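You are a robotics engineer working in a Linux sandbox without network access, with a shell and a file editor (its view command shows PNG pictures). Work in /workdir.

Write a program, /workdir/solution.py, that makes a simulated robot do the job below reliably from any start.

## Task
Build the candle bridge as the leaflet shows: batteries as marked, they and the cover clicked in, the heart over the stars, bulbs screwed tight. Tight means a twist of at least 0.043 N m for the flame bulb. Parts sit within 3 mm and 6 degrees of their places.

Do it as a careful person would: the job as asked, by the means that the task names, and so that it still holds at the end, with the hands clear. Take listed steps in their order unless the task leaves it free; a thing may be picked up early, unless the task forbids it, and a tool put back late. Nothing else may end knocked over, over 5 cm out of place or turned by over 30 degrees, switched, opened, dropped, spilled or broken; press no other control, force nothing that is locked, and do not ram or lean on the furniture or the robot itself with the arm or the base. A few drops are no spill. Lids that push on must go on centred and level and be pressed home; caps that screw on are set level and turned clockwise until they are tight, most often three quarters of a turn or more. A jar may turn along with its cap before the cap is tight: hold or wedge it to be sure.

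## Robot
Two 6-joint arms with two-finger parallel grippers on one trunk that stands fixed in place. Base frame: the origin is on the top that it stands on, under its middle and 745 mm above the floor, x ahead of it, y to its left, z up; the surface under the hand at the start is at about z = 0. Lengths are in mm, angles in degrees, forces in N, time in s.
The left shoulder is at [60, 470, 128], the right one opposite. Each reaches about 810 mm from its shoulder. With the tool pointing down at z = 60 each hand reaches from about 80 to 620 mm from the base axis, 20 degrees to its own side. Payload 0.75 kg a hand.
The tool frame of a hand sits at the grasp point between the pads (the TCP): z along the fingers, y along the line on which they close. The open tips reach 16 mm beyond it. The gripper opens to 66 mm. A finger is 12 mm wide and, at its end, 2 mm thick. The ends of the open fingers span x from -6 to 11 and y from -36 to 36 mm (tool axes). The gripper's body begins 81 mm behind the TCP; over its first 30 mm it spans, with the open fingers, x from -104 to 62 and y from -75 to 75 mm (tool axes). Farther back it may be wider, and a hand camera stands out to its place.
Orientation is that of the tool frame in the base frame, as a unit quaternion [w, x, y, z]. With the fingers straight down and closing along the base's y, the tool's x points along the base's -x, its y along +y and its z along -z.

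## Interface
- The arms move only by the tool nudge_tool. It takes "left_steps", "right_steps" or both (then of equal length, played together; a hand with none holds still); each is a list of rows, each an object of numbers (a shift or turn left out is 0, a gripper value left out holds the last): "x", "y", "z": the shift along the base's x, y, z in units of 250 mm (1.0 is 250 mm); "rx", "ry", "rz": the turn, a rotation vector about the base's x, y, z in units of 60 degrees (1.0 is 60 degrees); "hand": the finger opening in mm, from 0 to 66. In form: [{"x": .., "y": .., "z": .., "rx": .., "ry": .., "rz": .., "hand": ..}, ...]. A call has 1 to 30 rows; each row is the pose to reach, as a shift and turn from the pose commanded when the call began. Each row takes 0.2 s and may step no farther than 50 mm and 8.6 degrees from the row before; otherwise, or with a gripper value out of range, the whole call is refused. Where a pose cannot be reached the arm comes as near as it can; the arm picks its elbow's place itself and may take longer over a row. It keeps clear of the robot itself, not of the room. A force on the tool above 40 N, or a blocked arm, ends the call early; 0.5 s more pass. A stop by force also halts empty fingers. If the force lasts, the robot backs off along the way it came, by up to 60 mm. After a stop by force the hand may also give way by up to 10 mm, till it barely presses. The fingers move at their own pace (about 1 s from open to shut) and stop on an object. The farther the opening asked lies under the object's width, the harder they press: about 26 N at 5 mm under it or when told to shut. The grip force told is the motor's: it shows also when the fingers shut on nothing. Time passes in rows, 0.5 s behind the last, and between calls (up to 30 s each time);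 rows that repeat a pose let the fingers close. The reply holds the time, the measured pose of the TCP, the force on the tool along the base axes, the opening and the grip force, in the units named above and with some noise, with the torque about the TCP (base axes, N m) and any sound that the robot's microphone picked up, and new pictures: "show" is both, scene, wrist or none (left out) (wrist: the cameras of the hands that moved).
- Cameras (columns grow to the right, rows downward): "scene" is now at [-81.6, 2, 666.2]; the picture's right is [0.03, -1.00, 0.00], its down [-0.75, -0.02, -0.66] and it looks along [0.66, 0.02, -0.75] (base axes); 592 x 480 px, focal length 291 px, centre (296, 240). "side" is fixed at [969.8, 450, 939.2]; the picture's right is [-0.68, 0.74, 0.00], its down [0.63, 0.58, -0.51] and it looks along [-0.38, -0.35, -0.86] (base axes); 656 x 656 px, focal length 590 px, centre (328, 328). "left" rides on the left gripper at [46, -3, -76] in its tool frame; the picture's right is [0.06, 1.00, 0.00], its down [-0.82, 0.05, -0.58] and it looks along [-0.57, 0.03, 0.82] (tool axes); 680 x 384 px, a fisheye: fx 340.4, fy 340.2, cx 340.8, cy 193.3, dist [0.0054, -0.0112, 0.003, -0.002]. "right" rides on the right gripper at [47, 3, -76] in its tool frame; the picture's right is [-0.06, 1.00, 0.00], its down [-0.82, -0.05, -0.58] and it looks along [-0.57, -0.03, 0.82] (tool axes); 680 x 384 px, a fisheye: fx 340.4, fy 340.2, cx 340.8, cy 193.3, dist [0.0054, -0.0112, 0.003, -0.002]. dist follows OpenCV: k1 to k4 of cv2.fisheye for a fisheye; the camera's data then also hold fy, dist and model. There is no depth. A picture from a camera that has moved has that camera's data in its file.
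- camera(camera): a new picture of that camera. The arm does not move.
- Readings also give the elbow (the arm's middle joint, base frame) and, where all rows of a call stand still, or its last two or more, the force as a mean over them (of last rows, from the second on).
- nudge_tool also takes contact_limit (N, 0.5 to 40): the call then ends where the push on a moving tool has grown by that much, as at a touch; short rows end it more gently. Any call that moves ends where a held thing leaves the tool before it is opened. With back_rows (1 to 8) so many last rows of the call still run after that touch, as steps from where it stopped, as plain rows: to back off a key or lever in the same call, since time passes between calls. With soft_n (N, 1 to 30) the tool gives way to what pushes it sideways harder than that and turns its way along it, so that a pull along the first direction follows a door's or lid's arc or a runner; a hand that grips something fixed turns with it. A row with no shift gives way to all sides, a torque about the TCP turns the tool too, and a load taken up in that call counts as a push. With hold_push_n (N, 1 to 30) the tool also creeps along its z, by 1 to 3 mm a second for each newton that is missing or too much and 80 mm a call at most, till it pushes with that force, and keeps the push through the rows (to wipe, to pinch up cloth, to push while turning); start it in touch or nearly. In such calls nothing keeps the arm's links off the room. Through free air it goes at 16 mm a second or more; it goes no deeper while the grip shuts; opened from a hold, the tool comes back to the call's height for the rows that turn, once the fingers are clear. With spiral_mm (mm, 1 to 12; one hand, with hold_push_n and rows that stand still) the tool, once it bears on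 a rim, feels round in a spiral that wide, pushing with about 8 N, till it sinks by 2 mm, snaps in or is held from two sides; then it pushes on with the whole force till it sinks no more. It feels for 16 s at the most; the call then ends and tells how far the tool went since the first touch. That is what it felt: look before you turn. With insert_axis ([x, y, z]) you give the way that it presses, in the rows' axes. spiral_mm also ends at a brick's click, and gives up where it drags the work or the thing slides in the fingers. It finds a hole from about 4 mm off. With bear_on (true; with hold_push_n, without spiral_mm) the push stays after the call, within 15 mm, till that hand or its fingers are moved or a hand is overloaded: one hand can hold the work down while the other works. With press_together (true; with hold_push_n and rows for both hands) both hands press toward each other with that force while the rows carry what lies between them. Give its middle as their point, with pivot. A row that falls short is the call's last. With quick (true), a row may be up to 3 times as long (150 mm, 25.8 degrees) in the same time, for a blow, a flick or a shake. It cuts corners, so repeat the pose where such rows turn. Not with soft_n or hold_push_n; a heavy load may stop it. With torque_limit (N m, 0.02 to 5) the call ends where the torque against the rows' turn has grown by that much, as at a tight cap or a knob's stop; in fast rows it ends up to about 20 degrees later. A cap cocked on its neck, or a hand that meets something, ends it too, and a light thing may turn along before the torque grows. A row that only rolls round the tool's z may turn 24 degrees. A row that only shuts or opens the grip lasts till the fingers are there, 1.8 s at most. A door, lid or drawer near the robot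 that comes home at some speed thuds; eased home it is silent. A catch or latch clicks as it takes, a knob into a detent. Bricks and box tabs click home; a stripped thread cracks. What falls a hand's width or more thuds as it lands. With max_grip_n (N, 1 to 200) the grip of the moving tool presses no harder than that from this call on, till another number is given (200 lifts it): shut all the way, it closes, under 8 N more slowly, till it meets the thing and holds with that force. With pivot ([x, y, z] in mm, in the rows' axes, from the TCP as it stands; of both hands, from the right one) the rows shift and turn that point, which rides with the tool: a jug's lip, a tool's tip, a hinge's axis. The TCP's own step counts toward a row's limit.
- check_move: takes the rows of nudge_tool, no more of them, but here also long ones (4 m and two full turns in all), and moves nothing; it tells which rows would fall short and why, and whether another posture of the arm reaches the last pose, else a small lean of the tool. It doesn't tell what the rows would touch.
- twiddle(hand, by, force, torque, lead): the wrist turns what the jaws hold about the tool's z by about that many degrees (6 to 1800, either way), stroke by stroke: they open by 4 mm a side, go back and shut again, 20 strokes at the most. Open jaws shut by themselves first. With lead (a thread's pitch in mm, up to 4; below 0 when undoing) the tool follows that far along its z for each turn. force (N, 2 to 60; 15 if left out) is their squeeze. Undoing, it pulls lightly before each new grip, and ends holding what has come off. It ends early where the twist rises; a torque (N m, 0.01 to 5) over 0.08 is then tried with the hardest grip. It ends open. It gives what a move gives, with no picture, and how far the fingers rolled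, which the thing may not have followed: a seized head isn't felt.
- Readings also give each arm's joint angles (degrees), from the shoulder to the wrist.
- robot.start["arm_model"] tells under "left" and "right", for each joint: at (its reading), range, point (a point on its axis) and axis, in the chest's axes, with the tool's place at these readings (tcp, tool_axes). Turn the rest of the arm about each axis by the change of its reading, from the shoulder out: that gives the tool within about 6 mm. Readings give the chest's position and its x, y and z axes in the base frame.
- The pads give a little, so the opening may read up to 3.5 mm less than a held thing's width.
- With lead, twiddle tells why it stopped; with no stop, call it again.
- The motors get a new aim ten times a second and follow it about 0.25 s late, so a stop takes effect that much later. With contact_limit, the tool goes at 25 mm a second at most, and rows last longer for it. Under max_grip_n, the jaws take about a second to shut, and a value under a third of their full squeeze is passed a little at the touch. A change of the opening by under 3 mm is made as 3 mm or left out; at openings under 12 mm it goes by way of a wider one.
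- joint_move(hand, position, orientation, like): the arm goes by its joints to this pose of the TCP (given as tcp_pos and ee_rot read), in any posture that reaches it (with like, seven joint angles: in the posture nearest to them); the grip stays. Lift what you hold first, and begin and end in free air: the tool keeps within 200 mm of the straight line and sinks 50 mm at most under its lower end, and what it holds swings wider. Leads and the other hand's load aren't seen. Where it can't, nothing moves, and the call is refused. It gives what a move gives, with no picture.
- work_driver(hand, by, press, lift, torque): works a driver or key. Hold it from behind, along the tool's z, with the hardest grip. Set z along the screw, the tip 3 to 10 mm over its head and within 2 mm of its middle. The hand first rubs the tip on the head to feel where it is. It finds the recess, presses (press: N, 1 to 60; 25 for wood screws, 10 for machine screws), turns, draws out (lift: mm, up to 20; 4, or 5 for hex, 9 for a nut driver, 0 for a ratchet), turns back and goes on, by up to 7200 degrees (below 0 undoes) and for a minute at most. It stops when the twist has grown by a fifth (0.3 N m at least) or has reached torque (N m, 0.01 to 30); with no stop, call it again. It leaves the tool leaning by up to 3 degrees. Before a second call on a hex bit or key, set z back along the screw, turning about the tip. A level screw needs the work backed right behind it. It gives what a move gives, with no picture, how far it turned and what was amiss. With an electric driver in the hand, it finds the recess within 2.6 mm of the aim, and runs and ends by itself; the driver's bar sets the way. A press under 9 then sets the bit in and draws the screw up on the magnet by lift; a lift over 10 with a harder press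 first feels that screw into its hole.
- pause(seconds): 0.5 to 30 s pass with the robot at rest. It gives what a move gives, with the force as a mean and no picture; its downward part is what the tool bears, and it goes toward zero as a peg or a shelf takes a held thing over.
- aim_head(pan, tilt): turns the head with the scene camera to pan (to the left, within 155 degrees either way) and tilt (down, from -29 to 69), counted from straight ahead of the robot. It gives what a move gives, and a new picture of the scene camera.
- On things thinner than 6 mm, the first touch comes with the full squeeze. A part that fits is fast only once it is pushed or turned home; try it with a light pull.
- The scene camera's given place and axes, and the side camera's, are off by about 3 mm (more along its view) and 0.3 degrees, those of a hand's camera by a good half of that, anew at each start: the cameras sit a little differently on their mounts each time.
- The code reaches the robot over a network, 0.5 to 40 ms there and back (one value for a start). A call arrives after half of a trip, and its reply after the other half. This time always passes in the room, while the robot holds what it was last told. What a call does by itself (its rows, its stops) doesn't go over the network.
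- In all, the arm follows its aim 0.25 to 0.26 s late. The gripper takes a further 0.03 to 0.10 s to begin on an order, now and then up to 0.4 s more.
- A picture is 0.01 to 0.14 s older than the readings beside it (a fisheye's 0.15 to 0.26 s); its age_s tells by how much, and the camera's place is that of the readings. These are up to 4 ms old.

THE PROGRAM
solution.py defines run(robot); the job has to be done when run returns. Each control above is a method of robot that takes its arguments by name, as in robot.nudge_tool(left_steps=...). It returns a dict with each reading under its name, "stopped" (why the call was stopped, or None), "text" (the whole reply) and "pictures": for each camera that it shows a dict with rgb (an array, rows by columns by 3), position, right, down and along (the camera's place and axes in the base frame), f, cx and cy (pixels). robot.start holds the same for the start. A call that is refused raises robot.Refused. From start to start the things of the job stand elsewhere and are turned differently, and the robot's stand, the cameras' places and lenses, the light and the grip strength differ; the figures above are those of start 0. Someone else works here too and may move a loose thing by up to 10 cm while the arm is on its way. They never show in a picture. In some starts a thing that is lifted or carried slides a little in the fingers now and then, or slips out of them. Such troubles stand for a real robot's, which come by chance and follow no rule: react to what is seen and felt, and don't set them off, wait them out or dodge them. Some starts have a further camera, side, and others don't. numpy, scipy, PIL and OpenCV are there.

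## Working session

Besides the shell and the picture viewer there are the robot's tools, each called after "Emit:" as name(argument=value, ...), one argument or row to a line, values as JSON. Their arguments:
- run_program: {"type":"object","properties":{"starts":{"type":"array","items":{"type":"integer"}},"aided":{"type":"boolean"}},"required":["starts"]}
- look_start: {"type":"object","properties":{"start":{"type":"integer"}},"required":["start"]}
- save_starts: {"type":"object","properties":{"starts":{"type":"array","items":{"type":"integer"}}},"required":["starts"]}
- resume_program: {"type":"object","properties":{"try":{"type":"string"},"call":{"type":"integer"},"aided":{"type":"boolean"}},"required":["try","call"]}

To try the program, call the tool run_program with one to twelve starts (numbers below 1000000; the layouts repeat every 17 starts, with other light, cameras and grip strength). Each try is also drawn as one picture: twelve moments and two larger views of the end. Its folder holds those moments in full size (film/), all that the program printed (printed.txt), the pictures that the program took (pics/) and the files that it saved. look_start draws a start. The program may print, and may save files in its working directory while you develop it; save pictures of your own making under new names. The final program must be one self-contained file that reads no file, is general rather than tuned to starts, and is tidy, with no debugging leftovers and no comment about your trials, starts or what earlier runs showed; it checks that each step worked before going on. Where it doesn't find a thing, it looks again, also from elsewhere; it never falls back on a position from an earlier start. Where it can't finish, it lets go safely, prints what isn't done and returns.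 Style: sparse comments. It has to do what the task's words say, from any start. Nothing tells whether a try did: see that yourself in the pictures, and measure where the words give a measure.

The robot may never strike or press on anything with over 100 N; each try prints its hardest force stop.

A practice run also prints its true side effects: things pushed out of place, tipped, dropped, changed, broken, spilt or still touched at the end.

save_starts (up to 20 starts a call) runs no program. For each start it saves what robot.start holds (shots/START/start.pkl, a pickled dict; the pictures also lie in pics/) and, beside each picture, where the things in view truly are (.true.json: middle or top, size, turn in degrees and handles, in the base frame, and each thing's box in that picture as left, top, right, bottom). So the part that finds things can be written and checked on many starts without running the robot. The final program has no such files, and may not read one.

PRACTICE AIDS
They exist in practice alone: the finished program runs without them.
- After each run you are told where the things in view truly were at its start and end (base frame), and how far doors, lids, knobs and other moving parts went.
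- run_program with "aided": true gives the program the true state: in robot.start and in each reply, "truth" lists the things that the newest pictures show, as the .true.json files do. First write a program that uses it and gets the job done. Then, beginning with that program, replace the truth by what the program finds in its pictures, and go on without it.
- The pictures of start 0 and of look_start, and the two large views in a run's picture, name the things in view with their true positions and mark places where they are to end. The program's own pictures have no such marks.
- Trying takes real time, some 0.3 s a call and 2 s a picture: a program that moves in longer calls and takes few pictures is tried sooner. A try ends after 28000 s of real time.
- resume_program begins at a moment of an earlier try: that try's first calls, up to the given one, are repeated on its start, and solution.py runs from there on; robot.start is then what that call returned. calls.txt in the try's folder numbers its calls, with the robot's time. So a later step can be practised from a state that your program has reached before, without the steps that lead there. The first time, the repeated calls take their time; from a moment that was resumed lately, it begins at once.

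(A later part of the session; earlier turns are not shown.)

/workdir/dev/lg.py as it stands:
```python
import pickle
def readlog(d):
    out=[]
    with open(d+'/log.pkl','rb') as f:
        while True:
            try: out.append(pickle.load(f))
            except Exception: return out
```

```bash
cd /workdir && sed -n 1,300p src/60_steps.py
```

```text
# ---------------------------------------------------------------- the job

ORDER = (4, 0, 3, 1, 2)
PECKS = [(0, 0), (0, 0), (1, 0), (-1, 0), (0, 1), (0, -1), (1, 1), (-1, -1), (1, -1), (-1, 1)]
LEAFLET_SHIFT, THREAD = 40., 1080.
# Places for the left camera, in the plinth's frame.
BEFORE, BESIDE, NEARER = (150, -170, 230), (255, -48, 248), (60, -135, 215)
# For each part that goes on a post: grip height and reach, opening, width, squeeze, the height at which it sits on
# its step, and the depths at which it may be let go.
DRESSING = {'ring': (1.5, TIPS, 48, 36, 15, 0, (62, 50, 35, 22, 12)),
            'sleeve': (40, TIPS, 38, 21.8, 15, RING_FLOOR, (62, 50, 35)),
            'bulb': (BELLY, at(z=-10), 34, 19.4, 10, POST_TALL - LOOSE_DEPTH, (LOOSE_DEPTH + 1,))}


def by_wall(T, side, tilt):
    """The tool's pose for holding the plinth by a long wall of its bay."""
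    return level(T) @ at(0, 33.1 * side, 35) @ downward(180, tilt) @ at(-2.5)


def tilt_of(place):
    """The tilt at which a hand holds a round part upright."""
    return np.degrees(np.arctan2(-place[0, 2], -place[2, 2]))


class Job(Hands):
    def __init__(self, robot):
        super().__init__(robot)
        self.plinth = self.cover = self.arch = self.marks = self.stars_outward = None
        self.cells, self.parts = [], {}
        self.turned, self.twists = dict.fromkeys(ORDER, 0.), {arm.side: [] for arm in self.arms}

    def survey(self):
        for arm in self.arms:
            arm.go(arm.within(up(arm.pose, max(0, 330 - arm.pose[2, 3]))))
            arm.go(self.home(arm), 45.)
            arm.find_fingertips()
        view = self.head_view()
        self.things = []
        self.plinth, *self.trays, self.leaflet = (
            self.add(kind, shape, self.spot(kind, shape, view)) for kind, shape in (
                ('plinth', plinth_shape()), ('left tray', tray_shape()), ('right tray', tray_shape()),
                ('leaflet', leaflet_shape())))
        left, right = (tray.pose for tray in self.trays)
        self.cells = [self.add('battery', cell_shape(), right @ flat(x, 74, TRAY_Z + RESTS['battery'], 90))
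                      for x in (-25, 45, 115)]
        self.cover = self.add('cover', cover_shape(), right @ flat(0, -10, TRAY_Z + RESTS['cover'], 180))
        self.arch = self.add('arch', arch_shape(), right @ flat(0, -86.5, TRAY_Z + RESTS['arch'], 180))
        rows = ('ring', ring_shape(), -75), ('sleeve', sleeve_shape(), 0), ('bulb', bulb_shape(), 75)
        self.parts = {kind: {i: self.add(kind, shape, left @ at(64 * (n - 2), y, TRAY_Z)) for n, i in enumerate(ORDER)}
                      for kind, shape, y in rows}

    # ---- making room

    def strain(self, berth, leaflet):
        """How far the hands would have to tilt for a plinth there, against what each step can bear."""
        rim = carry(leaflet, SHEET_RIM)

        def tilt(arm, x, heights, head=None):
            point = carry(berth, (x, 0, 0))
            for angle in range(0, 60, 2):
                T = at(*point) @ downward(arm.bearing(point) if head is None else head, angle) @ TIPS
                if all(arm.reaches(up(T, z), 10) and arm.elbow_room(up(T, z), rim) > 8 for z in heights):
                    return angle
            return 60
        tops = ARCH_Z + np.array(STEPS) + POST_TALL
        shares = [tilt(self.right, SEATS[2], (15, 50), 90) / 34, tilt(self.right, 0, (130, 158), 90) / 26]
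        shares += [tilt(self.left, POSTS[i], (tops[i] - 15, tops[i] + 50), -78) / most for i, most in ((0, 27), (1, 32))]
        shares += [min(tilt(arm, POSTS[i], [tops[i] + 7]) for arm in self.arms) / 10 for i in (1, 2)]
        return np.linalg.norm(shares, 4)

    def berth(self, leaflet):
        """The least strain, and the pose along the leaflet's foot and between the trays at which the plinth has it."""
        room = Shape().add(tray_shape(), self.trays[0].pose).add(tray_shape(), self.trays[1].pose)
        outline = skin((-168, -38, 1), (168, 38, 12), 12)
        poses = [leaflet @ flat(38 + 13, y - leaflet[1, 3], 0, 90) for y in range(-120, 160, 5)]
        poses = [T for T in poses if room.gap(carry(T, outline)).min() > 10][::2]
        if not poses:
            raise Trouble('no room for the plinth')
        return min(((self.strain(T, leaflet), T) for T in poses), key=lambda pair: pair[0])

    def make_room(self):
        """Where the leaflet stands in the way of an arm, slides it a little toward the middle."""
        leaflet, origin = self.leaflet, self.leaflet.origin
        side = np.sign(origin[1, 3] - 45)
        if self.berth(origin)[0] < self.berth(origin @ at(y=-side * LEAFLET_SHIFT))[0] + .12:
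            return
        arm = self.left if side > 0 else self.right
        for _ in range(3):
            self.park(arm)
            leaflet.put(None, self.spot('leaflet', leaflet.shape))
            rest = LEAFLET_SHIFT + side * (inv(origin) @ leaflet.pose)[1, 3]
            if -5 < rest < 12:
                return
            self.face(arm, leaflet.pose, (90, side * 90, 400), (-173, -side * 6, 0))
            self.sight(arm, leaflet)
            hold = leaflet.pose @ at(SHEET[2, 0], side * 70, SHEET[2, 2]) @ turn(-Y * 30) @ downward(-side * 90)
            hold = hold @ at(z=20) @ TIPS
            self.travel(arm, hold @ at(z=-55))
            arm.go(hold, 12.)
            arm.settle(hold, 1., 2.)
            arm.fingers(0, max_grip_n=12)
            arm.glide(shifted(hold, leaflet.pose[:3, 1] * -side * rest), 5.)
            arm.fingers(50)
            leaflet.put(None, leaflet.pose @ at(y=-side * rest))
            arm.go(arm.pose @ at(z=-55), 15.)
        raise Trouble('the leaflet did not slide')

    def carry_plinth(self):
        """Brings the plinth to where both hands reach all of it."""
        arm, plinth = self.left, self.plinth
        berth = self.berth(self.leaflet.pose)[1]

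        def lifts(tilt):
            return [up(by_wall(T, -1, tilt), z) for T in (plinth.pose, berth) for z in (0, 25)]
        for _ in range(5):
            if arm.held is not plinth:
                self.locate(arm, plinth, yaw_of(plinth.pose) - 180)
                miss = twist_between(berth, plinth.pose)
                if norm(miss[:2]) < 9 and abs(miss[5]) < 3:
                    return
                if not any(all(arm.reaches(T, 40) for T in lifts(tilt)) for tilt in TILTS[:15]):
                    self.draw_plinth(berth @ at(y=-70))
                    continue
                tilt = self.choose(arm, TILTS, lifts, [plinth], 26, ease=40)
                self.grasp(arm, plinth, lambda T: by_wall(T, -1, tilt), 26, 9.8, 35)
                arm.go(up(arm.pose, 24), 6.)
            self.inspect(arm)
            arm.go(up(berth, 24) @ inv(plinth.place), 12.)
            self.inspect(arm)
            arm.glide(berth @ inv(plinth.place), 6.)
            self.leave_plinth(berth)
        raise Trouble('the plinth is off its berth')

    def draw_plinth(self, goal):
        """Slides the plinth by the near wall of its bay, when it is too far off to be lifted."""
        arm, plinth = self.left, self.plinth
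        options = [(tilt, lean) for lean in (0, 8, -8, 16, -16) for tilt in TILTS[:18]]
        tilt, lean = self.choose(arm, options, lambda o: [leaning(by_wall(T, 1, o[0]), o[1]) for T in (plinth.pose, goal)],
                                 [plinth], 26, ease=35)
        self.grasp(arm, plinth, lambda T: by_wall(T, 1, tilt), 26, 9.8, 35, 10, lean)
        arm.glide(up(leaning(by_wall(goal, 1, tilt), lean), 2), 8.)
        self.leave_plinth(plinth.pose)

    def leave_plinth(self, T):
        self.release(self.left, 26, None, flat(*pos(T)[:2], 0, yaw_of(T)))
        self.plinth.doubt = 6.
        self.left.go(self.left.pose @ at(z=-40), 15.)

    def read_plinth(self):
        """Sees which way each battery is marked, and on which side the stars are."""
        arm, plinth = self.left, self.plinth
        self.face(arm, plinth.pose, (0, -100, 190), (0, 90, 0))
        view, end = arm.look(), lattice((14, 17, 20), range(-6, 7, 2), [8])
        self.need(arm, plinth, view, SURE)
        blues = [contrast(view, BLUE, plinth.pose @ at(x), end * (-1, 1, 1), end) for x in SEATS]
        if min(map(abs, blues)) < .08:
            raise Trouble('the marks are unclear')
        self.marks = [0 if blue > 0 else 180 for blue in blues]
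        plinth.shape = plinth_shape(self.marks)
        stars = lattice(np.arange(-2, 3) * 33.3, [-38], (19, 21))
        self.stars_outward = contrast(view, RED, plinth.pose, stars + X * 16.6, stars) > .12
        self.park(arm)

    # ---- batteries, cover and arch

    def posture(self, thing, place, hold, height, skip, opening):
        """The hold with which the right hand can both take a thing and bring it to its place."""
        arm = self.right
        holds = [partial(hold, spin=spin, tilt=way * tilt)
                 for spin, way in ((0, 1), (180, -1), (180, 1), (0, -1)) for tilt in TILTS]
        holds = [hold for hold in holds if all(arm.reaches(hold(thing.pose) @ at(z=-d), 4) for d in (0, 45))]
        return self.choose(arm, holds, lambda hold: [up(hold(self.plinth.pose @ place), z) for z in (0, height)],
                           skip, opening)

    def offset(self, arm, thing, view=None):
        """How a part is seen to lie from its place on the plinth, as a twist; None if it does not show there."""
        if view is None:
            view = arm.look()
            self.need(arm, self.plinth, view)
        for rise in (3, 25):
            fit = self.fit(arm, view, thing.shape, up(thing.pose, rise - 3), slack(1.2, rise, 2, .5), [thing], camera=False)
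            if fit.good(.5, 12):
                return twist_between(thing.pose, fit.pose)
        return None

    def fit_cell(self, cell, seat):
        arm, plinth = self.right, self.plinth
        place = flat(SEATS[seat], 0, SEAT_Z, self.marks[seat])

        def hold(T, spin, tilt):
            # A shallow grip keeps the fingers off the walls of the bay.
            return level(T) @ downward(spin, tilt) @ at(-2.5, 0, -11.5 - .1 * abs(tilt))

        def goal():
            return plinth.pose @ place @ inv(cell.place)
        if cell.host is None:
            self.locate(arm, cell, yaw_of(cell.pose))
            end = lattice((15, 17, 19), (-4, 0, 4), [12.5])
            if contrast(arm.view, LIGHT, cell.pose, end, end * (-1, 1, 1)) < .3:
                self.search(arm, cell)
            self.grasp(arm, cell, self.posture(cell, place, hold, 34, [plinth, *self.cells], 26), 42, 26, 35)
            arm.go(up(arm.pose, 35), 15.)
        if cell.host is arm:
            self.travel(arm, arm.within(up(goal(), 35) @ at(z=-45)))
            self.need(arm, plinth, self.inspect(arm))
            arm.go(up(goal(), 36), 15.)
            self.need(arm, plinth, self.inspect(arm))
            arm.settle(up(goal(), 30))
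            arm.snapped = False
            arm.glide(up(goal(), 6), 6.)
            self.press(arm, goal(), low=goal()[2, 3] + 5)
            if not arm.snapped and cell.pose[2, 3] > SEAT_Z + 6.5:
                raise Trouble('the battery did not enter its clips')
            self.release(arm, 29, plinth, place)
            arm.go(arm.pose @ at(z=-45), 10.)
        for x in (0, 14, -14):
            if not arm.snapped:
                self.tamp(arm, carry(cell.pose, (x, 0, 12)), yaw_of(plinth.pose), 12, PUSHES, [plinth, *self.cells])
        miss = self.offset(arm, cell)
        if not arm.snapped and (miss is None or miss[2] > 1):
            raise Trouble('the battery did not click in')

    def observe(self, stand):
        self.face(self.left, self.plinth.pose, stand, (20, 0, PLINTH_TOP))

    def watch(self, give):
        """Measures with the left camera how the right hand's load lies to the plinth; returns the doubt that is left."""
        eye, thing, plinth = self.left, self.right.held, self.plinth
        view = eye.look()
        host = self.fit(eye, view, self.whole(plinth), plinth.pose, slack(2., .2, .05, .5),
                        [part for part in self.things if part.part_of(plinth)])
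        if not host.good(.45, 40):
            raise Trouble('the plinth is not where it was')
        view.pose = plinth.pose @ inv(host.pose) @ host.camera
        sight = pos(thing.pose) - pos(view.pose)
        blur = np.c_[lever(pos(thing.pose) - pos(plinth.pose)) @ host.spread(), np.r_[.008 * sight, 0, 0, 0]]
        fit = self.fit(eye, view, thing.shape, thing.pose, np.c_[give, blur], [thing], camera=False)
        if not fit.good(SURE, 30):
            give = np.diag([6., 6., 6., 4., 4., 4.])
            fit = self.fit(eye, view, thing.shape, thing.pose, np.c_[give, blur], [thing], camera=False)
        if not fit.good(.45, 30):
            raise Trouble(f'the {thing.kind} sits badly in the fingers')
        thing.place = inv(self.right.pose) @ twisted(thing.pose, give @ fit.z[:6])
        left = give @ np.linalg.inv(fit.information + np.eye(len(fit.z)))[:6, :6] @ give.T
        return np.linalg.cholesky(left + np.diag([.4, .4, .4, .15, .15, .15]) ** 2)

    def bring(self, place, height, stand):
        """Posts the left camera at a stand, then carries the right hand's load over its place."""
        self.observe(stand)
        self.plinth.doubt = 6.
        self.need(self.left, self.plinth)
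        self.travel(self.right, up(self.plinth.pose @ place, height) @ inv(self.right.held.place))

    def align(self, place, height, stands):
        """Hovers with the right hand's load over its place on the plinth, guided by the left camera."""
        arm, thing = self.right, self.right.held

        def goal():
            return self.plinth.pose @ place @ inv(thing.place)
        give = np.diag([2.5, 2.5, 2.5, 1.5, 1.5, 1.5])
        for stand in stands:
            self.observe(stand)
            give = self.watch(give)
        for _ in range(3):
            miss = twist_between(arm.pose, up(goal(), height))
            arm.go(up(goal(), height), 6.)
            arm.settle(up(goal(), height), .3)
            if norm(miss[:2]) < 1.5 and abs(miss[5]) < .5:
                break
            give = self.watch(give)
        return goal()

    def fit_cover(self):
        arm, plinth, cover = self.right, self.plinth, self.cover
        place = at(z=PLINTH_TOP)

        def by_tab(T, spin, tilt):
            return level(T) @ at(z=5.5) @ downward(spin, tilt) @ TIPS
        if cover.host is None:
            cover.shape = cover_shape()
            self.locate(arm, cover, yaw_of(cover.pose))
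            hold = self.posture(cover, place, by_tab, 24, [plinth, *self.cells], 12)
            lean = self.choose(arm, (0, -6, 6, -9, 9, -12, 12, -15, 15),
                               lambda a: [leaning(hold(cover.pose), a) @ at(z=-d) for d in (0, 30)], [cover], 30)
            self.grasp(arm, cover, hold, 30, 12, 30, lean=lean)
            cover.shape = cover_shape(ANY)
            arm.go(arm.pose @ at(z=-40), 15.)
        if cover.host is arm:
            self.bring(place, 22, BEFORE)
            goal = self.align(place, 12, [BEFORE, BESIDE])
            arm.snapped = False
            arm.glide(up(goal, 3), 4.)
            self.press(arm, goal, (2, *PUSHES))
            if not arm.snapped:
                raise Trouble('the cover did not click in')
            self.release(arm, 30, plinth, place)
            arm.go(arm.pose @ at(z=-45), 10.)
            self.offset(self.left, cover)

    def face_heart(self):
```

```bash
cd /workdir && sed -n 300,570p src/60_steps.py
```

```text
    def face_heart(self):
        """Finds the arch, and turns its frame so that it carries the heart to the side of the stars."""
        arm, arch = self.right, self.arch
        self.locate(arm, arch, yaw_of(arch.pose))
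        if arch.pose[1, 1] > 0:
            arch.put(None, arch.pose @ turn(Z * 180))
        self.face(arm, arch.pose, (40, -140, 210), (0, 0, 85))
        view, heart = arm.look(), lattice((-4, 0, 4), [-12], (84, 88))
        self.need(arm, arch, view)
        if (contrast(view, RED, arch.pose, heart, np.r_[heart + X * 22, heart - X * 22]) > .2) != self.stars_outward:
            arch.put(None, arch.pose @ turn(Z * 180))

    def fit_arch(self):
        arm, plinth, arch = self.right, self.plinth, self.arch
        place = at(z=ARCH_Z)

        def by_middle(T, spin, tilt):
            return level(T) @ at(z=87) @ downward(spin, tilt) @ TIPS
        if arch.host is None:
            self.face_heart()
            self.grasp(arm, arch, self.posture(arch, place, by_middle, 30, [arch], 24), 44, 24, 45)
            arm.go(up(arm.pose, 32), 10.)
        if arch.host is arm:
            self.bring(place, 30, BESIDE)
            for aside, spin in PECKS:
                goal = self.align(place @ flat(0, .9 * aside, 0, .4 * spin), TENON + 6, [BESIDE])
                arm.glide(up(goal, TENON - 10), 3.)
                if arch.pose[2, 3] < ARCH_Z + TENON - 6.5:
                    break
                arm.go(up(goal, TENON + 6), 6.)
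            else:
                raise Trouble('the tenons did not enter')
            arm.glide(goal, 3.)
            self.watch(np.diag([1., 1., 1., .5, .5, .5]))
            for force in PUSHES[:5]:
                arm.bear(up(goal, arm.pose[2, 3] - goal[2, 3]), force)
                if arch.pose[2, 3] < ARCH_Z + 2.5:
                    break
            if arch.pose[2, 3] > ARCH_Z + 8:
                raise Trouble('the tenons are stuck')
            self.release(arm, 44, plinth, place)
            arm.go(arm.within(arm.pose @ at(z=-100)), 15.)
        self.park(arm)
        miss = self.review(arch)
        if miss is None:
            raise Trouble('the arch is not on the plinth')
        if miss[2] > 2.5:
            self.tamp(arm, carry(arch.pose, (0, 0, STEPS[2])), yaw_of(plinth.pose), 17, PUSHES[:5], [arch])
            raise Trouble('the arch stood proud')

    # ---- rings, sleeves and bulbs

    def review(self, thing):
        """Looks at a part on the bridge, from more than one place if need be; returns its offset."""
        for stand in (BEFORE, NEARER, BESIDE):
            self.face(self.left, self.plinth.pose, stand, pos(inv(self.plinth.pose) @ thing.pose))
            miss = self.offset(self.left, thing)
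            if miss is not None:
                return miss
        return None

    def post(self, i):
        """The top of a post."""
        return self.arch.pose @ at(POSTS[i], 0, STEPS[i] + POST_TALL)

    def find_post(self, arm, i, view):
        self.need(arm, self.plinth, view)
        fit = self.fit(arm, view, post_shape(), self.post(i) @ at(z=-POST_TALL), slack(1., .3, .2, 0), [self.arch],
                       camera=False)
        return fit.pose @ at(z=POST_TALL) if fit.good(.5, 10) else self.post(i)

    def peer(self, arm, i, poses, head):
        """The pose, shifted as little as may be from one of these, from which a post's top shows past the load."""
        socket = carry(self.post(i), skin((-10, -10, -14), (10, 10, 2), 5))
        shifts = carry(turn(Z * head), lattice(range(-56, 33, 8), range(-32, 33, 8), [0]))
        options = [(arm.view.clear(carry(inv(shifted(T, shift) @ arm.mount), socket)).mean() - norm(shift) / 200,
                    shifted(T, shift)) for T in poses for shift in shifts if arm.reaches(shifted(T, shift), 2)]
        options.sort(key=lambda option: -option[0])
        return self.choose(arm, [T for _, T in options[:40]], lambda T: [T], ease=14, load=True)

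    def dress(self, kind, i):
        arm, part = self.left, self.parts[kind][i]
        grip, reach, opening, width, squeeze, height, depths = DRESSING[kind]
        bearing = arm.bearing(pos(self.post(i)))
        heads = sorted(range(-110, -5, 8), key=lambda head: abs(head - (bearing - 90) / 2))
        own = [self.parts[k][i] for k in DRESSING]

        def hold(T, head, tilt):
            return at(*pos(T)) @ at(z=grip) @ downward(head, tilt) @ reach

        def over(top, head, height):
            T = upright(downward(head, tilt_of(part.place)) @ part.place)
            return at(*(pos(top) + Z * height - pos(T))) @ T @ inv(part.place)

        def passes(pose, head):
            return [shifted(pose(18), turn(Z * head)[:3, 0] * 12), pose(4), pose(-depths[-1])]
        if part.host is None:
            self.locate(arm, part, 0)
            _, tilt = self.choose(arm, [(head, tilt) for tilt in TILTS for head in heads],
                                  lambda o: passes(lambda z: up(hold(self.post(i), *o), z), o[0]), own, width + 6)
            head = self.choose(arm, sorted(range(-135, 136, 15), key=abs),
                               lambda h: [hold(part.pose, h, tilt) @ at(z=-d) for d in (0, 35)], [part], opening)
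            self.grasp(arm, part, lambda T: hold(T, head, tilt), opening, width, 35, squeeze)
            arm.go(up(arm.pose, 30), 15.)
        if part.host is arm:
            self.inspect(arm)
            head = self.choose(arm, heads, lambda h: passes(lambda z: over(self.post(i), h, z), h), own, width + 6)
            self.travel(arm, self.peer(arm, i, [over(self.post(i), head, z) for z in (50, 60)], head))
            self.sight(arm, self.plinth, self.inspect(arm))
            for peck in PECKS:
                self.travel(arm, self.peer(arm, i, [over(self.post(i), head, z) for z in (12, 20)], head))
                top = shifted(self.find_post(arm, i, self.inspect(arm)), np.r_[peck, 0])
                arm.go(over(top, head, 6), 8.)
                arm.settle(over(top, head, 5), .3)
                arm.glide(over(top, head, -7), 2.5)
                if part.pose[2, 3] < top[2, 3] - 3.5:
                    break
                arm.go(over(top, head, 8), 6.)
            else:
                raise Trouble(f'the {kind} did not go on')
            depth = self.choose(arm, depths, lambda d: [over(top, head, -d)], own, width + 6)
            arm.glide(over(top, head, -depth), 6.)
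            if part.pose[2, 3] > top[2, 3] - min(depth - 3.5, 12):
                raise Trouble(f'the {kind} caught on its post')
            self.release(arm, width + 7, self.arch, at(POSTS[i], 0, STEPS[i] + height))
            self.withdraw(arm)
        miss = self.review(part)
        if miss is None:
            self.search(arm, part)
            raise Trouble(f'the {kind} fell off')
        if miss[2] > 3.5 and kind != 'bulb':
            rim = carry(part.pose, Z * (RING_FLOOR if kind == 'ring' else 65))
            self.tamp(arm, rim + miss[:3], heads[0], 16, PUSHES[:2], [self.arch, *own])
            raise Trouble(f'the {kind} stood proud')

    def stroke_for(self, arm, i, tilt):
        """The longest run of headings through which the hand can roll round a bulb at that tilt."""
        belly, toward = carry(self.parts['bulb'][i].pose, Z * BELLY), arm.bearing(pos(self.post(i)))
        own = [self.parts[kind][i] for kind in DRESSING] + [self.other(arm)]
        best, run = [], []
        for off in range(160, -161, -10):
            T = at(*belly) @ downward(toward + off, tilt, toward) @ at(z=-10)
            free = (tilt * abs(np.sin(off * RAD)) < 6.5 and arm.reaches(T, 7)
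                    and self.clearance(arm, [T], own, 28)[0] > 4)
            run = run + [toward + off] if free else []
            best = max(best, run, key=len)
        return best

    def screw(self, i):
        bulb = self.parts['bulb'][i]
        for tilt, arm in ((tilt, arm) for tilt in range(0, 20, 2) for arm in self.arms):
            heads = self.stroke_for(arm, i, tilt)
            if len(heads) > 4:
                break
        else:
            raise Trouble('no arm reaches the bulb')
        self.park(self.other(arm))
        toward = arm.bearing(pos(self.post(i)))

        def hold(T, head=heads[0]):
            return at(*carry(T, Z * BELLY)) @ downward(head, tilt, toward) @ at(z=-10)

        def seen():
            view = arm.look()
            self.sight(arm, self.plinth, view)
            fit = Fit(view, bulb.shape, bulb.pose, slack(1.5, 1.5, 1.5, 0), camera=False)
            if not fit.good(.5, 15):
                raise Trouble('the bulb is not in its socket')
            return fit.pose
        middle = heads[len(heads) // 2]
        self.overlook(arm, carry(bulb.pose, Z * 50), toward, 25)
        T = seen()
        arm.fingers(30)
        self.travel(arm, arm.within(up(hold(T, middle), 42)))
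        arm.go(hold(T, middle), 10.)
        arm.roll(middle - heads[0])
        squeeze, proof = 10, 0
        while self.turned[i] < 2 * THREAD + 300:
            arm.settle(hold(seen()), .35, 1.)
            arm.fingers(0, max_grip_n=squeeze)
            if not 15 < arm.opening < 21:
                raise Trouble('missed the bulb')
            arm.bear(arm.pose, 2)
            rolled, tight = self.stroke(arm, heads[0] - heads[-1], THREAD - 180 - self.turned[i])
            self.turned[i] += rolled
            bulb.place[2, 3] = STEPS[i] + POST_TALL - np.interp(self.turned[i], (0, THREAD), (LOOSE_DEPTH, TIGHT_DEPTH))
            arm.rest()
            arm.fingers(28)
            # A stop counts once it has held through fresh grips; an early one has to hold through more.
            proof = proof + 1 + (self.turned[i] > THREAD - 60) if tight else 0
            if proof >= 4:
                self.withdraw(arm)
                return
            arm.roll(-rolled)
            squeeze += 2 * (self.turned[i] > THREAD + 270 and not tight)
        raise Trouble('the bulb does not come tight')

    def stroke(self, arm, length, free):
        """Rolls the held bulb on, in long strides while it is sure to be free; tells how far, and if it came tight."""
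        rolled, earlier = 0, self.twists[arm.side]
        while rolled + 20 <= length:
            stride = min(60 if rolled < free else 20, length - rolled)
            arm.roll(stride)
            rolled += stride
            usual, twists = np.median(earlier + [.04] * 3), [arm.twist]
            while twists[0] > usual + .04 and len(twists) < 6:
                arm.roll(2.)
                rolled += 2
                twists.append(arm.twist)
            if len(twists) > 1 and np.mean(twists[1:]) > usual + .05:
                return rolled, True
            if free > -180:
                earlier.append(twists[0])
        return rolled, False

    def look_over(self):
        self.park(self.right)
        self.face(self.left, self.plinth.pose, BEFORE, (0, 0, 150))
        view = self.left.look()
        self.need(self.left, self.plinth, view)
        unseen = [part for row in self.parts.values() for part in row.values()
                  if self.offset(self.left, part, view) is None]
        for part in unseen:
            if self.review(part) is None:
                raise Trouble(f'a {part.kind} has left its post')

    # ---- the whole

    def steps(self):
        yield 'survey', self.survey
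        yield 'making room', self.make_room
        yield 'plinth', self.carry_plinth
        yield 'markings', self.read_plinth
        for seat, cell in enumerate(self.cells):
            yield f'battery {seat + 1}', partial(self.fit_cell, cell, seat)
        yield 'cover', self.fit_cover
        yield 'arch', self.fit_arch
        for kind in DRESSING:
            for i in ORDER:
                yield f'{kind} {i + 1}', partial(self.dress, kind, i)
                if kind == 'bulb':
                    yield f'tightening bulb {i + 1}', partial(self.screw, i)
        yield 'last look', self.look_over

    def attempt(self, name, step, tries=6):
        for again in range(tries):
            try:
                if again:
                    self.recover()
                step()
                return True
            except (Trouble, self.robot.Refused, np.linalg.LinAlgError) as trouble:
                print(f'{name}: {trouble}')
        return False

    def finish(self):
        for arm in self.arms:
            if not self.attempt('clearing the hands', partial(self.set_back, arm), 3) and arm.held:
                print(f'the {arm.side} hand still holds the {arm.held.kind}')


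def run(robot):
    job = Job(robot)
    failed = next((name for name, step in job.steps() if not job.attempt(name, step)), None)
    job.finish()
    print(f'not done: {failed} and all steps after it' if failed else 'the candle bridge is built')
```

```bash
cd /workdir && cat dev/mock.py dev/devlib.py dev/logger.py dev/tools.py
```

```text
"""Kinematic dry run: perfect arms, fits that return their prior.  mock.py layouts [-v] [-p dx]"""
import sys; sys.path.insert(0,'/workdir/dev')
import tools; from tools import *
G=vars(tools); np.set_printoptions(precision=0)
L=pickle.load(open('/workdir/tmp/layouts.pkl','rb')); START=pickle.load(open('/workdir/shots/0/start.pkl','rb'))
V='-v' in sys.argv; DX=float(sys.argv[sys.argv.index('-p')+1]) if '-p' in sys.argv else 0
SEED=int(sys.argv[sys.argv.index('-s')+1]) if '-s' in sys.argv else 0
def who(k=2,n=2):
    f=sys._getframe(k); o=[]
    while f and len(o)<n:
        if f.f_code.co_name not in('<lambda>','fit','<listcomp>','<genexpr>'): o.append(f.f_code.co_name)
        f=f.f_back
    return '<'.join(o)
class Robot:
    start=START
    class Refused(Exception): pass
    def camera(s,camera): return {'pictures':START['pictures']}
    def aim_head(s,**k): return {'pictures':START['pictures']}
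S={}
def note(*a): S['notes'].append(' '.join(map(str,a)))
def finit(s,view,shape,pose,slack,camera=True,search=True):
    s.view,s.shape,s.prior,s.slack=view,shape,pose,slack; s.doubt=view.doubt if camera else np.zeros((6,0)); s.k=s.doubt.shape[1]
    s.basis=np.c_[-lever(pos(pose)-pos(view.pose))@s.doubt,slack]; s.z=np.zeros(s.basis.shape[1]); s.information=np.eye(len(s.z))
    s.seen=len(s._edges(s.z)[0]); s.matched=int(.8*s.seen); s.share=.8; s.camera,s.pose=view.pose,pose
    w=who(2,2)
    if V or s.seen<25: note('seen',w,s.seen)
Fit.__init__=finit
G['contrast']=lambda v,m,T,a,b:(note('hidden',who()) if min(v.clear(carry(inv(v.pose)@T,p)).mean() for p in(a,b))<.9 else None,1.)[1]
def put(a,T): a.q=a.joints_for(T); a.command=T
def follow(a,poses):
    job=S['job']; S['rows']+=len(poses)+5
    if not all(a.reaches(T,-5) for T in poses): note('UNREACH',who(2,3),max(a.stretch(T) for T in poses).__round__(),a.joints_for(poses[-1]))
    w=who(2,3)
    if w.startswith('travel'):
        c=job.clearance(a,poses)
        if V or c.min()<3 or 'face' in w and c[-1]<25: note('clear',w,'%.0f end %.0f'%(c.min(),c[-1]),*(['stretch %.0f'%a.stretch(poses[-1]),a.joints_for(poses[-1])] if V else []))
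    put(a,poses[-1]); return True
def fingers(a,o,**k):
    if o==0:
        f=sys._getframe(1).f_locals; o=f.get('width',19.4)-1
    a.opening=o
def bear(a,T,force,rows=3):
    if force>=8: a.snapped=True
    return True
def roll(a,x):
    a.q=a.q+np.r_[0,0,0,0,0,x]; S['rows']+=5+abs(x)/8
    if abs(a.q[5])>174: note('ROLL LIMIT',a.q[5].round())
    if a.opening<21: S['turn']+=x
Arm.follow=follow; Arm.settle=lambda a,T,*x,**k:put(a,T); Arm.fingers=fingers; Arm.bear=bear; Arm.roll=roll; Arm.rest=lambda a:None
Arm.find_fingertips=lambda a:None; Arm.twist=property(lambda a:.14 if S['turn']>1080 else .035)
def spot(j,kind,shape,view=None):
    old=[t for t in j.things if t.kind==kind]
    return old[0].pose if old else shifted(S['L'][{'plinth':'P','left tray':'L','right tray':'R','leaflet':'F'}[kind]],(DX*(kind=='plinth'),0,0))
Hands.spot=spot
_choose=Bench.choose
def choose(j,arm,*a,**k):
    r=_choose(j,arm,*a,**k); w=who(2,1)
    if w not in('overlook','peer'): note(w[:6],list(r.keywords.values()) if isinstance(r,partial) else r)
    return r
Bench.choose=choose
_stroke=Job.stroke
def stroke(j,arm,length,free):
    if free>=THREAD-181: note(arm.side,'stroke',round(length),'tilt',round(180-lean_of(arm.pose)))
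    return _stroke(j,arm,length,free)
Job.stroke=stroke
for n in map(int,sys.argv[1].split(',')):
    rng=np.random.default_rng(n+100*SEED); S.update(L=L[n],rows=0,notes=[],turn=0); job=S['job']=Job(Robot()); print('=== layout',n); t0=time.time(); line_=''
    for a in job.arms: a.errors[:6]=rng.normal(size=6)*[1,.6,.8,2,1.5,1.5]; a.covariance*=.01
    for name,step in job.steps():
        S['notes']=[]; S['turn']=0
        ok=job.attempt(name,step,2)
        if V: print(name,':','\n    '.join(S['notes']))
        elif S['notes']: line_+=' | '+name.replace('tightening bulb','screw').replace('battery','cell')+': '+'; '.join(S['notes']).replace('dress ','')
        if not ok: line_+=' FAILED '+name; break
    job.finish(); print(line_,'| %.0f s, cpu %.0f'%(S['rows']*.2,time.time()-t0))
import pickle, time, sys as _sys, copyreg as _copyreg, traceback as _tb
np.set_printoptions(precision=1, suppress=True, linewidth=200)
_LOG = open('notes.txt', 'w')
_R = [None]; _BASE = [0]; _AIDED = [False]; _JOB = [None]; _VERB = [True]
def say(*a):
    print(*a, file=_LOG); _LOG.flush()
def ncall(): return _BASE[0] + _R[0].n
def _who(k=2, n=3):
    out = []
    f = _sys._getframe(k)
    while f and len(out) < n:
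        name = f.f_code.co_name
        if not name.startswith('_') and name not in ('run', 'attempt', '<lambda>', '<genexpr>', '<listcomp>', 'wrapped'): out.append(name)
        f = f.f_back
    return '<'.join(out)
def state(arm, tag=''):
    r = arm.reply; T = arm.pose
    say(ncall(), tag, arm.side[0], pos(T), 'F', np.array(r.get(arm.side + '_mean force', r[arm.side + '_wrist_force'])), 'tq %.2f' % arm.twist, 'open', arm.opening,
        ('held ' + str(pos(arm.held.pose))) if arm.held else '', arm.stopped or '', r.get('heard') or '')
def truth(robot, name=None):
    r = robot.camera(camera='side' if 'side' in robot.start['pictures'] else 'scene')
    return [(t['name'], t['centre'], t['yaw'], t['tilt']) for t in r.get('truth', []) if name is None or name in t['name']]
_nfit = [0]
_fit_init = Fit.__init__
def _logged_fit(self, view, shape, pose, slack, camera=True, search=True):
    _fit_init(self, view, shape, pose, slack, camera, search)
    _nfit[0] += 1
    im = (255 * (view.rgb[:, :, ::-1] / 255.) ** .75).astype(np.uint8); im = cv2.resize(im, None, fx=2, fy=2, interpolation=cv2.INTER_CUBIC)
    q, out, kind, _ = self._edges(self.z)
    if len(q) >= 4:
        off, sure = self._offsets(q, out, kind, 2.5)
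        for u, ok in zip(view.pixels(q), (sure > .3) & (abs(off) < 1.2)):
            cv2.circle(im, tuple(int(v) for v in np.round(((u + .5) * 2 - .5) * 8)), 8, (0, 255, 0) if ok else (0, 0, 255), -1, cv2.LINE_AA, 3)
    text = '%d %s %d/%d' % (_nfit[0], _who(2, 3), self.matched, self.seen)
    cv2.putText(im, text, (5, im.shape[0] - 10), 0, .8, (255, 255, 255), 2)
    cv2.imwrite('fit%03d.jpg' % _nfit[0], im, [1, 80])
    say(ncall(), '   fit', text, 'sc %.2f' % self.scatter, 'moved', twist_between(pose, self.pose), *(('cam', twist_between(view.pose, self.camera)) if self.k else ()))
Fit.__init__ = _logged_fit

def _wrap(cls, name, after):
    f = getattr(cls, name)
    def wrapped(self, *a, **k):
        r = f(self, *a, **k); after(self, r, *a, **k); return r
    setattr(cls, name, wrapped)
_wrap(Arm, 'follow', lambda s, r, poses: state(s, '%s miss %s' % (_who(3, 3), twist_between(poses[-1], s.pose)[:3])))
_wrap(Arm, 'settle', lambda s, r, T, *a, **k: state(s, 'settle %s %s' % (r, twist_between(T, s.pose))))
_wrap(Arm, 'bear', lambda s, r, T, force, *a, **k: state(s, 'bear %s' % force))
_wrap(Arm, 'fingers', lambda s, r, o, **k: state(s, 'fingers %s' % o))
_wrap(Arm, 'roll', lambda s, r, a, **k: say(ncall(), 'roll %.1f twist %.3f' % (a, s.twist), pos(s.pose), s.opening, s.stopped or ''))
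_wrap(Bench, 'choose', lambda s, r, arm, *a, **k: say(ncall(), 'choose', _who(3, 2), r.keywords if isinstance(r, partial) else pos(r) if np.ndim(r) == 2 else np.array(r)))
_wrap(Job, 'offset', lambda s, r, arm, thing, *a: say(ncall(), 'OFFSET', thing.kind, r))
_contrast = contrast
def contrast(*a):
    r = _contrast(*a); say(ncall(), 'CONTRAST', _who(2, 2), '%.2f' % r); return r
_take = Arm.take
def _logged_take(self, reply):
    _take(self, reply)
    if reply.get('heard') and _R[0]: say(ncall(), 'HEARD', reply['heard'])
    if reply.get('stopped') and _R[0]: say(ncall(), 'STOPPED', reply['stopped'], reply[self.side + '_wrist_force'])
Arm.take = _logged_take
_trouble_init = Trouble.__init__
def _logged_trouble(self, *a):
    _trouble_init(self, *a); say(ncall(), 'TROUBLE', _who(2, 4), *a)
Trouble.__init__ = _logged_trouble

_OURS = ('Job', 'Arm', 'Thing', 'Shape', 'View')
class _P(pickle.Pickler):
    def persistent_id(self, o):
        return o.__name__ if isinstance(o, type) and o.__name__ in _OURS else None
    def reducer_override(self, o):
        if type(o).__name__ in _OURS:
            d = dict(o.__dict__)
            if 'robot' in d: d['robot'] = None
            if type(o).__name__ == 'View': d.update(rgb=np.zeros(o.rgb.shape, np.uint8), log=None, _slopes={})
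            if type(o).__name__ == 'Arm': d['reply'] = {k: v for k, v in o.reply.items() if k != 'pictures'}
            return (_copyreg._reconstructor, (type(o), object, None), d)
        return NotImplemented
class _U(pickle.Unpickler):
    def persistent_load(self, n): return globals()[n]
def save(job, name):
    job._call = ncall()
    with open(name.replace(' ', '_') + '.ckpt', 'wb') as f: _P(f).dump(job)
    say('CHECKPOINT', name, 'call', ncall(), 't', max(job.left.reply['t'], job.right.reply['t']), 'cpu %.0f' % time.process_time())
def load(robot, path):
    job = _U(open('/workdir/runs/' + path.replace(' ', '_') + '.ckpt', 'rb')).load(); job.robot = job.left.robot = job.right.robot = robot
    _BASE[0] = job._call
    for t in job.things:
        make = {'ring': ring_shape, 'sleeve': sleeve_shape, 'bulb': bulb_shape, 'battery': cell_shape, 'arch': arch_shape}.get(t.kind)
        if make: t.shape = make()
    return job
def begin(robot):
    _AIDED[0] = 'truth' in robot.start
    _R[0] = _Logged(robot)
    return _R[0]

_attempt = Job.attempt
def drive(robot, resume=None, until=None, skip=()):
    """resume = 'RUN/step done last'"""
    robot = begin(robot)
    job = load(robot, resume) if resume else Job(robot)
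    _JOB[0] = job
    todo = resume is None
    try:
        for name, step in job.steps():
            if not todo:
                todo = name == resume.split('/')[1]
                continue
            if any(name.startswith(s) for s in skip): continue
            say('STEP', name)
            if not job.attempt(name, step):
                say('GAVE UP', name); print('GAVE UP', name)
                job.finish()
                return
            if not name.startswith('clearing'): save(job, name)
            if name == until: break
        else: job.finish()
        say('DONE'); print('DONE', ncall())
    except Exception:
        say(_tb.format_exc()); print(_tb.format_exc()[-400:])

import pickle as _pk, time as _tm
class _Logged:
    def __init__(s, robot):
        s._r = robot; s.start = robot.start; s.Refused = robot.Refused; s._f = open('log.pkl', 'wb'); s.n = 0
        _pk.dump(('start', {}, robot.start), s._f)
    def note(s, tag, **k):
        _pk.dump(('note:' + tag, k, None), s._f); s._f.flush()
    def __getattr__(s, name):
        fn = getattr(s._r, name)
        def call(**k):
            rep = fn(**k); s.n += 1
            _pk.dump((name, k, rep), s._f); s._f.flush()
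            return rep
        return call
import sys,glob,pickle,json,time
sys.path.insert(0,'/workdir/dev')
from lg import readlog
for _f in sorted(glob.glob('/workdir/src/*.py')): exec(compile(open(_f).read(),_f,'exec'))
np.set_printoptions(precision=2,suppress=True,linewidth=220)
COL=[(0,0,255),(255,255,255),(255,0,255),(255,128,0),(0,255,255),(0,255,0),(255,255,0),(200,255,200),(128,128,255)]
def draw(view,items,s=1,gamma=.75,text=None,block=False):
    im=(255*(view.rgb[:,:,::-1]/255.)**gamma).astype(np.uint8)
    if block:
        g=np.stack(np.meshgrid(np.arange(im.shape[1]*1.),np.arange(im.shape[0]*1.)),-1)[::2,::2]
        m=view.clear(view.rays(g.reshape(-1,2))@view.pose[:3,:3]*200).reshape(g.shape[:2]).astype(np.uint8)
        cs,_=cv2.findContours(m,cv2.RETR_LIST,cv2.CHAIN_APPROX_NONE); cv2.drawContours(im,[c*2 for c in cs],-1,(0,255,0),1)
    if s!=1: im=cv2.resize(im,None,fx=s,fy=s,interpolation=cv2.INTER_CUBIC)
    for it in items:
        if isinstance(it,Fit): shape,T=it.shape,inv(it.camera)@it.pose
        else: shape,T=it[0],inv(view.pose)@it[1]
        p,o,k=shape.edges(pos(inv(T))); q=carry(T,p); ok=view.clear(q)
        for u,kk in zip(view.pixels(q[ok]),k[ok]): cv2.circle(im,tuple(int(v) for v in np.round(((u+.5)*s-.5)*8)),8,(0,255,0) if isinstance(it,Fit) else COL[kk],-1,cv2.LINE_AA,3)
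    if text: cv2.putText(im,text,(3,14),0,.5,(0,0,0),3); cv2.putText(im,text,(3,14),0,.5,(255,255,255),1)
    return im
def sheet(ims,cols,name='/workdir/tmp/a.png'):
    H=max(i.shape[0] for i in ims);W=max(i.shape[1] for i in ims)
    ims=[cv2.copyMakeBorder(i,0,H-i.shape[0],0,W-i.shape[1],0) for i in ims]
    while len(ims)%cols: ims.append(ims[0]*0)
    cv2.imwrite(name,np.vstack([np.hstack(ims[i:i+cols]) for i in range(0,len(ims),cols)]))
def rect_im(view,T,xr,yr,s=4,gamma=.7):
    x,y=np.meshgrid(np.arange(xr[0],xr[1],1/s),np.arange(yr[1],yr[0],-1/s))
    uv=view.project(carry(T,np.stack([x,y,0*x],-1))).astype(np.float32)
    im=np.clip(cv2.remap(view.rgb[:,:,::-1].copy(),uv[...,0],uv[...,1],cv2.INTER_CUBIC),0,255); im=(255*(im/255.)**gamma).astype(np.uint8)
    st=5 if s>=6 else 10
    for v in range(int(np.ceil(xr[0]/st)*st),int(xr[1]),st):
        a=int((v-xr[0])*s); cv2.line(im,(a,0),(a,6),(0,255,0))
        if v%(2*st)==0: cv2.putText(im,str(v),(a-8,18),0,.35,(0,255,0))
    for v in range(int(np.ceil(yr[0]/st)*st),int(yr[1]),st):
        a=int((yr[1]-v)*s); cv2.line(im,(0,a),(6,a),(0,255,0)); cv2.putText(im,str(v),(8,a+3),0,.35,(0,255,0))
    return im

from scipy.spatial import cKDTree
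def refine(make,theta,obs,sigma=3.,iters=6,reach0=5,verbose=True):
    """obs: list of (view, pose, slack, camera, extra); make(theta, extra)->Shape"""
    theta=np.array(theta,float); t0=theta.copy(); sigma=np.broadcast_to(sigma,theta.shape); fits=[None]*len(obs)
    for it in range(iters):
        H=np.diag(1/sigma**2); g=-(theta-t0)/sigma**2; reach=max(2.5,reach0-it); tot=[0,0]
        for i,(v,pose,sl,cam,extra) in enumerate(obs):
            sh=make(theta,extra)
            if fits[i] is None: fits[i]=Fit(v,sh,pose,sl,cam)
            f=fits[i]; f.shape=sh; f._refine(reach); f._refine(reach); f.camera,f.pose=f._poses(f.z)
            q,out,kind,moves=f._edges(f.z)
            if len(q)<8: continue
            off,sure=f._offsets(q,out,kind,reach); mm=v.mm_per_px(q); tot[0]+=f.matched; tot[1]+=f.seen
            Jz=np.einsum('ni,nik->nk',out,moves)/mm[:,None]; T=inv(f.camera)@f.pose; Jt=[]
            for j in range(len(theta)):
                t=theta.copy(); t[j]+=.01; p=carry(T,make(t,extra).edges(pos(inv(T)))[0]); d,k=cKDTree(p).query(q)
                Jt.append(np.where(d<.05,((p[k]-q)*out).sum(1),0)/.01/mm)
            Jt=np.array(Jt).T; sp=reach/4; w=sure/(1+(off/sp)**2)**2/(1.5*sp)**2
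            A=Jz.T@(w[:,None]*Jz)+np.eye(Jz.shape[1]); B=Jz.T@(w[:,None]*Jt); gz=Jz.T@(w*off)-f.z
            H+=Jt.T@(w[:,None]*Jt)-B.T@np.linalg.solve(A,B); g+=Jt.T@(w*off)-B.T@np.linalg.solve(A,gz)
        theta+=np.linalg.solve(H,g)*1.3
        if verbose: print(it,theta,tot)
    print('sd',np.sqrt(np.diag(np.linalg.inv(H))))
    return theta,fits

class _U(pickle.Unpickler):
    def persistent_load(self, n): return globals()[n]
def loadjob(path):
    return _U(open('/workdir/runs/' + path + '.ckpt', 'rb')).load()
class Replay:
    """feeds logged pictures to an arm's look()"""
    def __init__(s): s.rep=None
    def camera(s, camera): return s.rep
def views(run, job, side):
    arm=getattr(job,side); arm.robot=Replay()
    for i,(n,k,r) in enumerate(readlog('/workdir/runs/'+run)):
        if r and side+'_tcp_pos' in r: arm.take(r)
        if n=='camera' and k['camera']==side:
            arm.robot.rep=r; yield i,arm.look()
def resid(f,s=2,gamma=.6,gain=6):
    v=f.view; im=draw(v,[],s=s,gamma=gamma); q,out,kind,_=f._edges(f.z); off,sure=f._offsets(q,out,kind,2.5)
    u=v.pixels(q); n=unit(v.pixels(q+.2*out)-u)
    for a,b,o,su in zip(u,n,off,sure):
        p=((a+.5)*s-.5); c=(0,255,0) if su>.3 and abs(o)<1.2 else (255,0,0) if su<=.3 else (0,0,255)
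        cv2.line(im,tuple(int(x) for x in p*8),tuple(int(x) for x in (p+b*o*s*gain*(su>.3))*8),c,1,cv2.LINE_AA,3); cv2.circle(im,tuple(int(x) for x in p*8),10,c,-1,cv2.LINE_AA,3)
    return im
```

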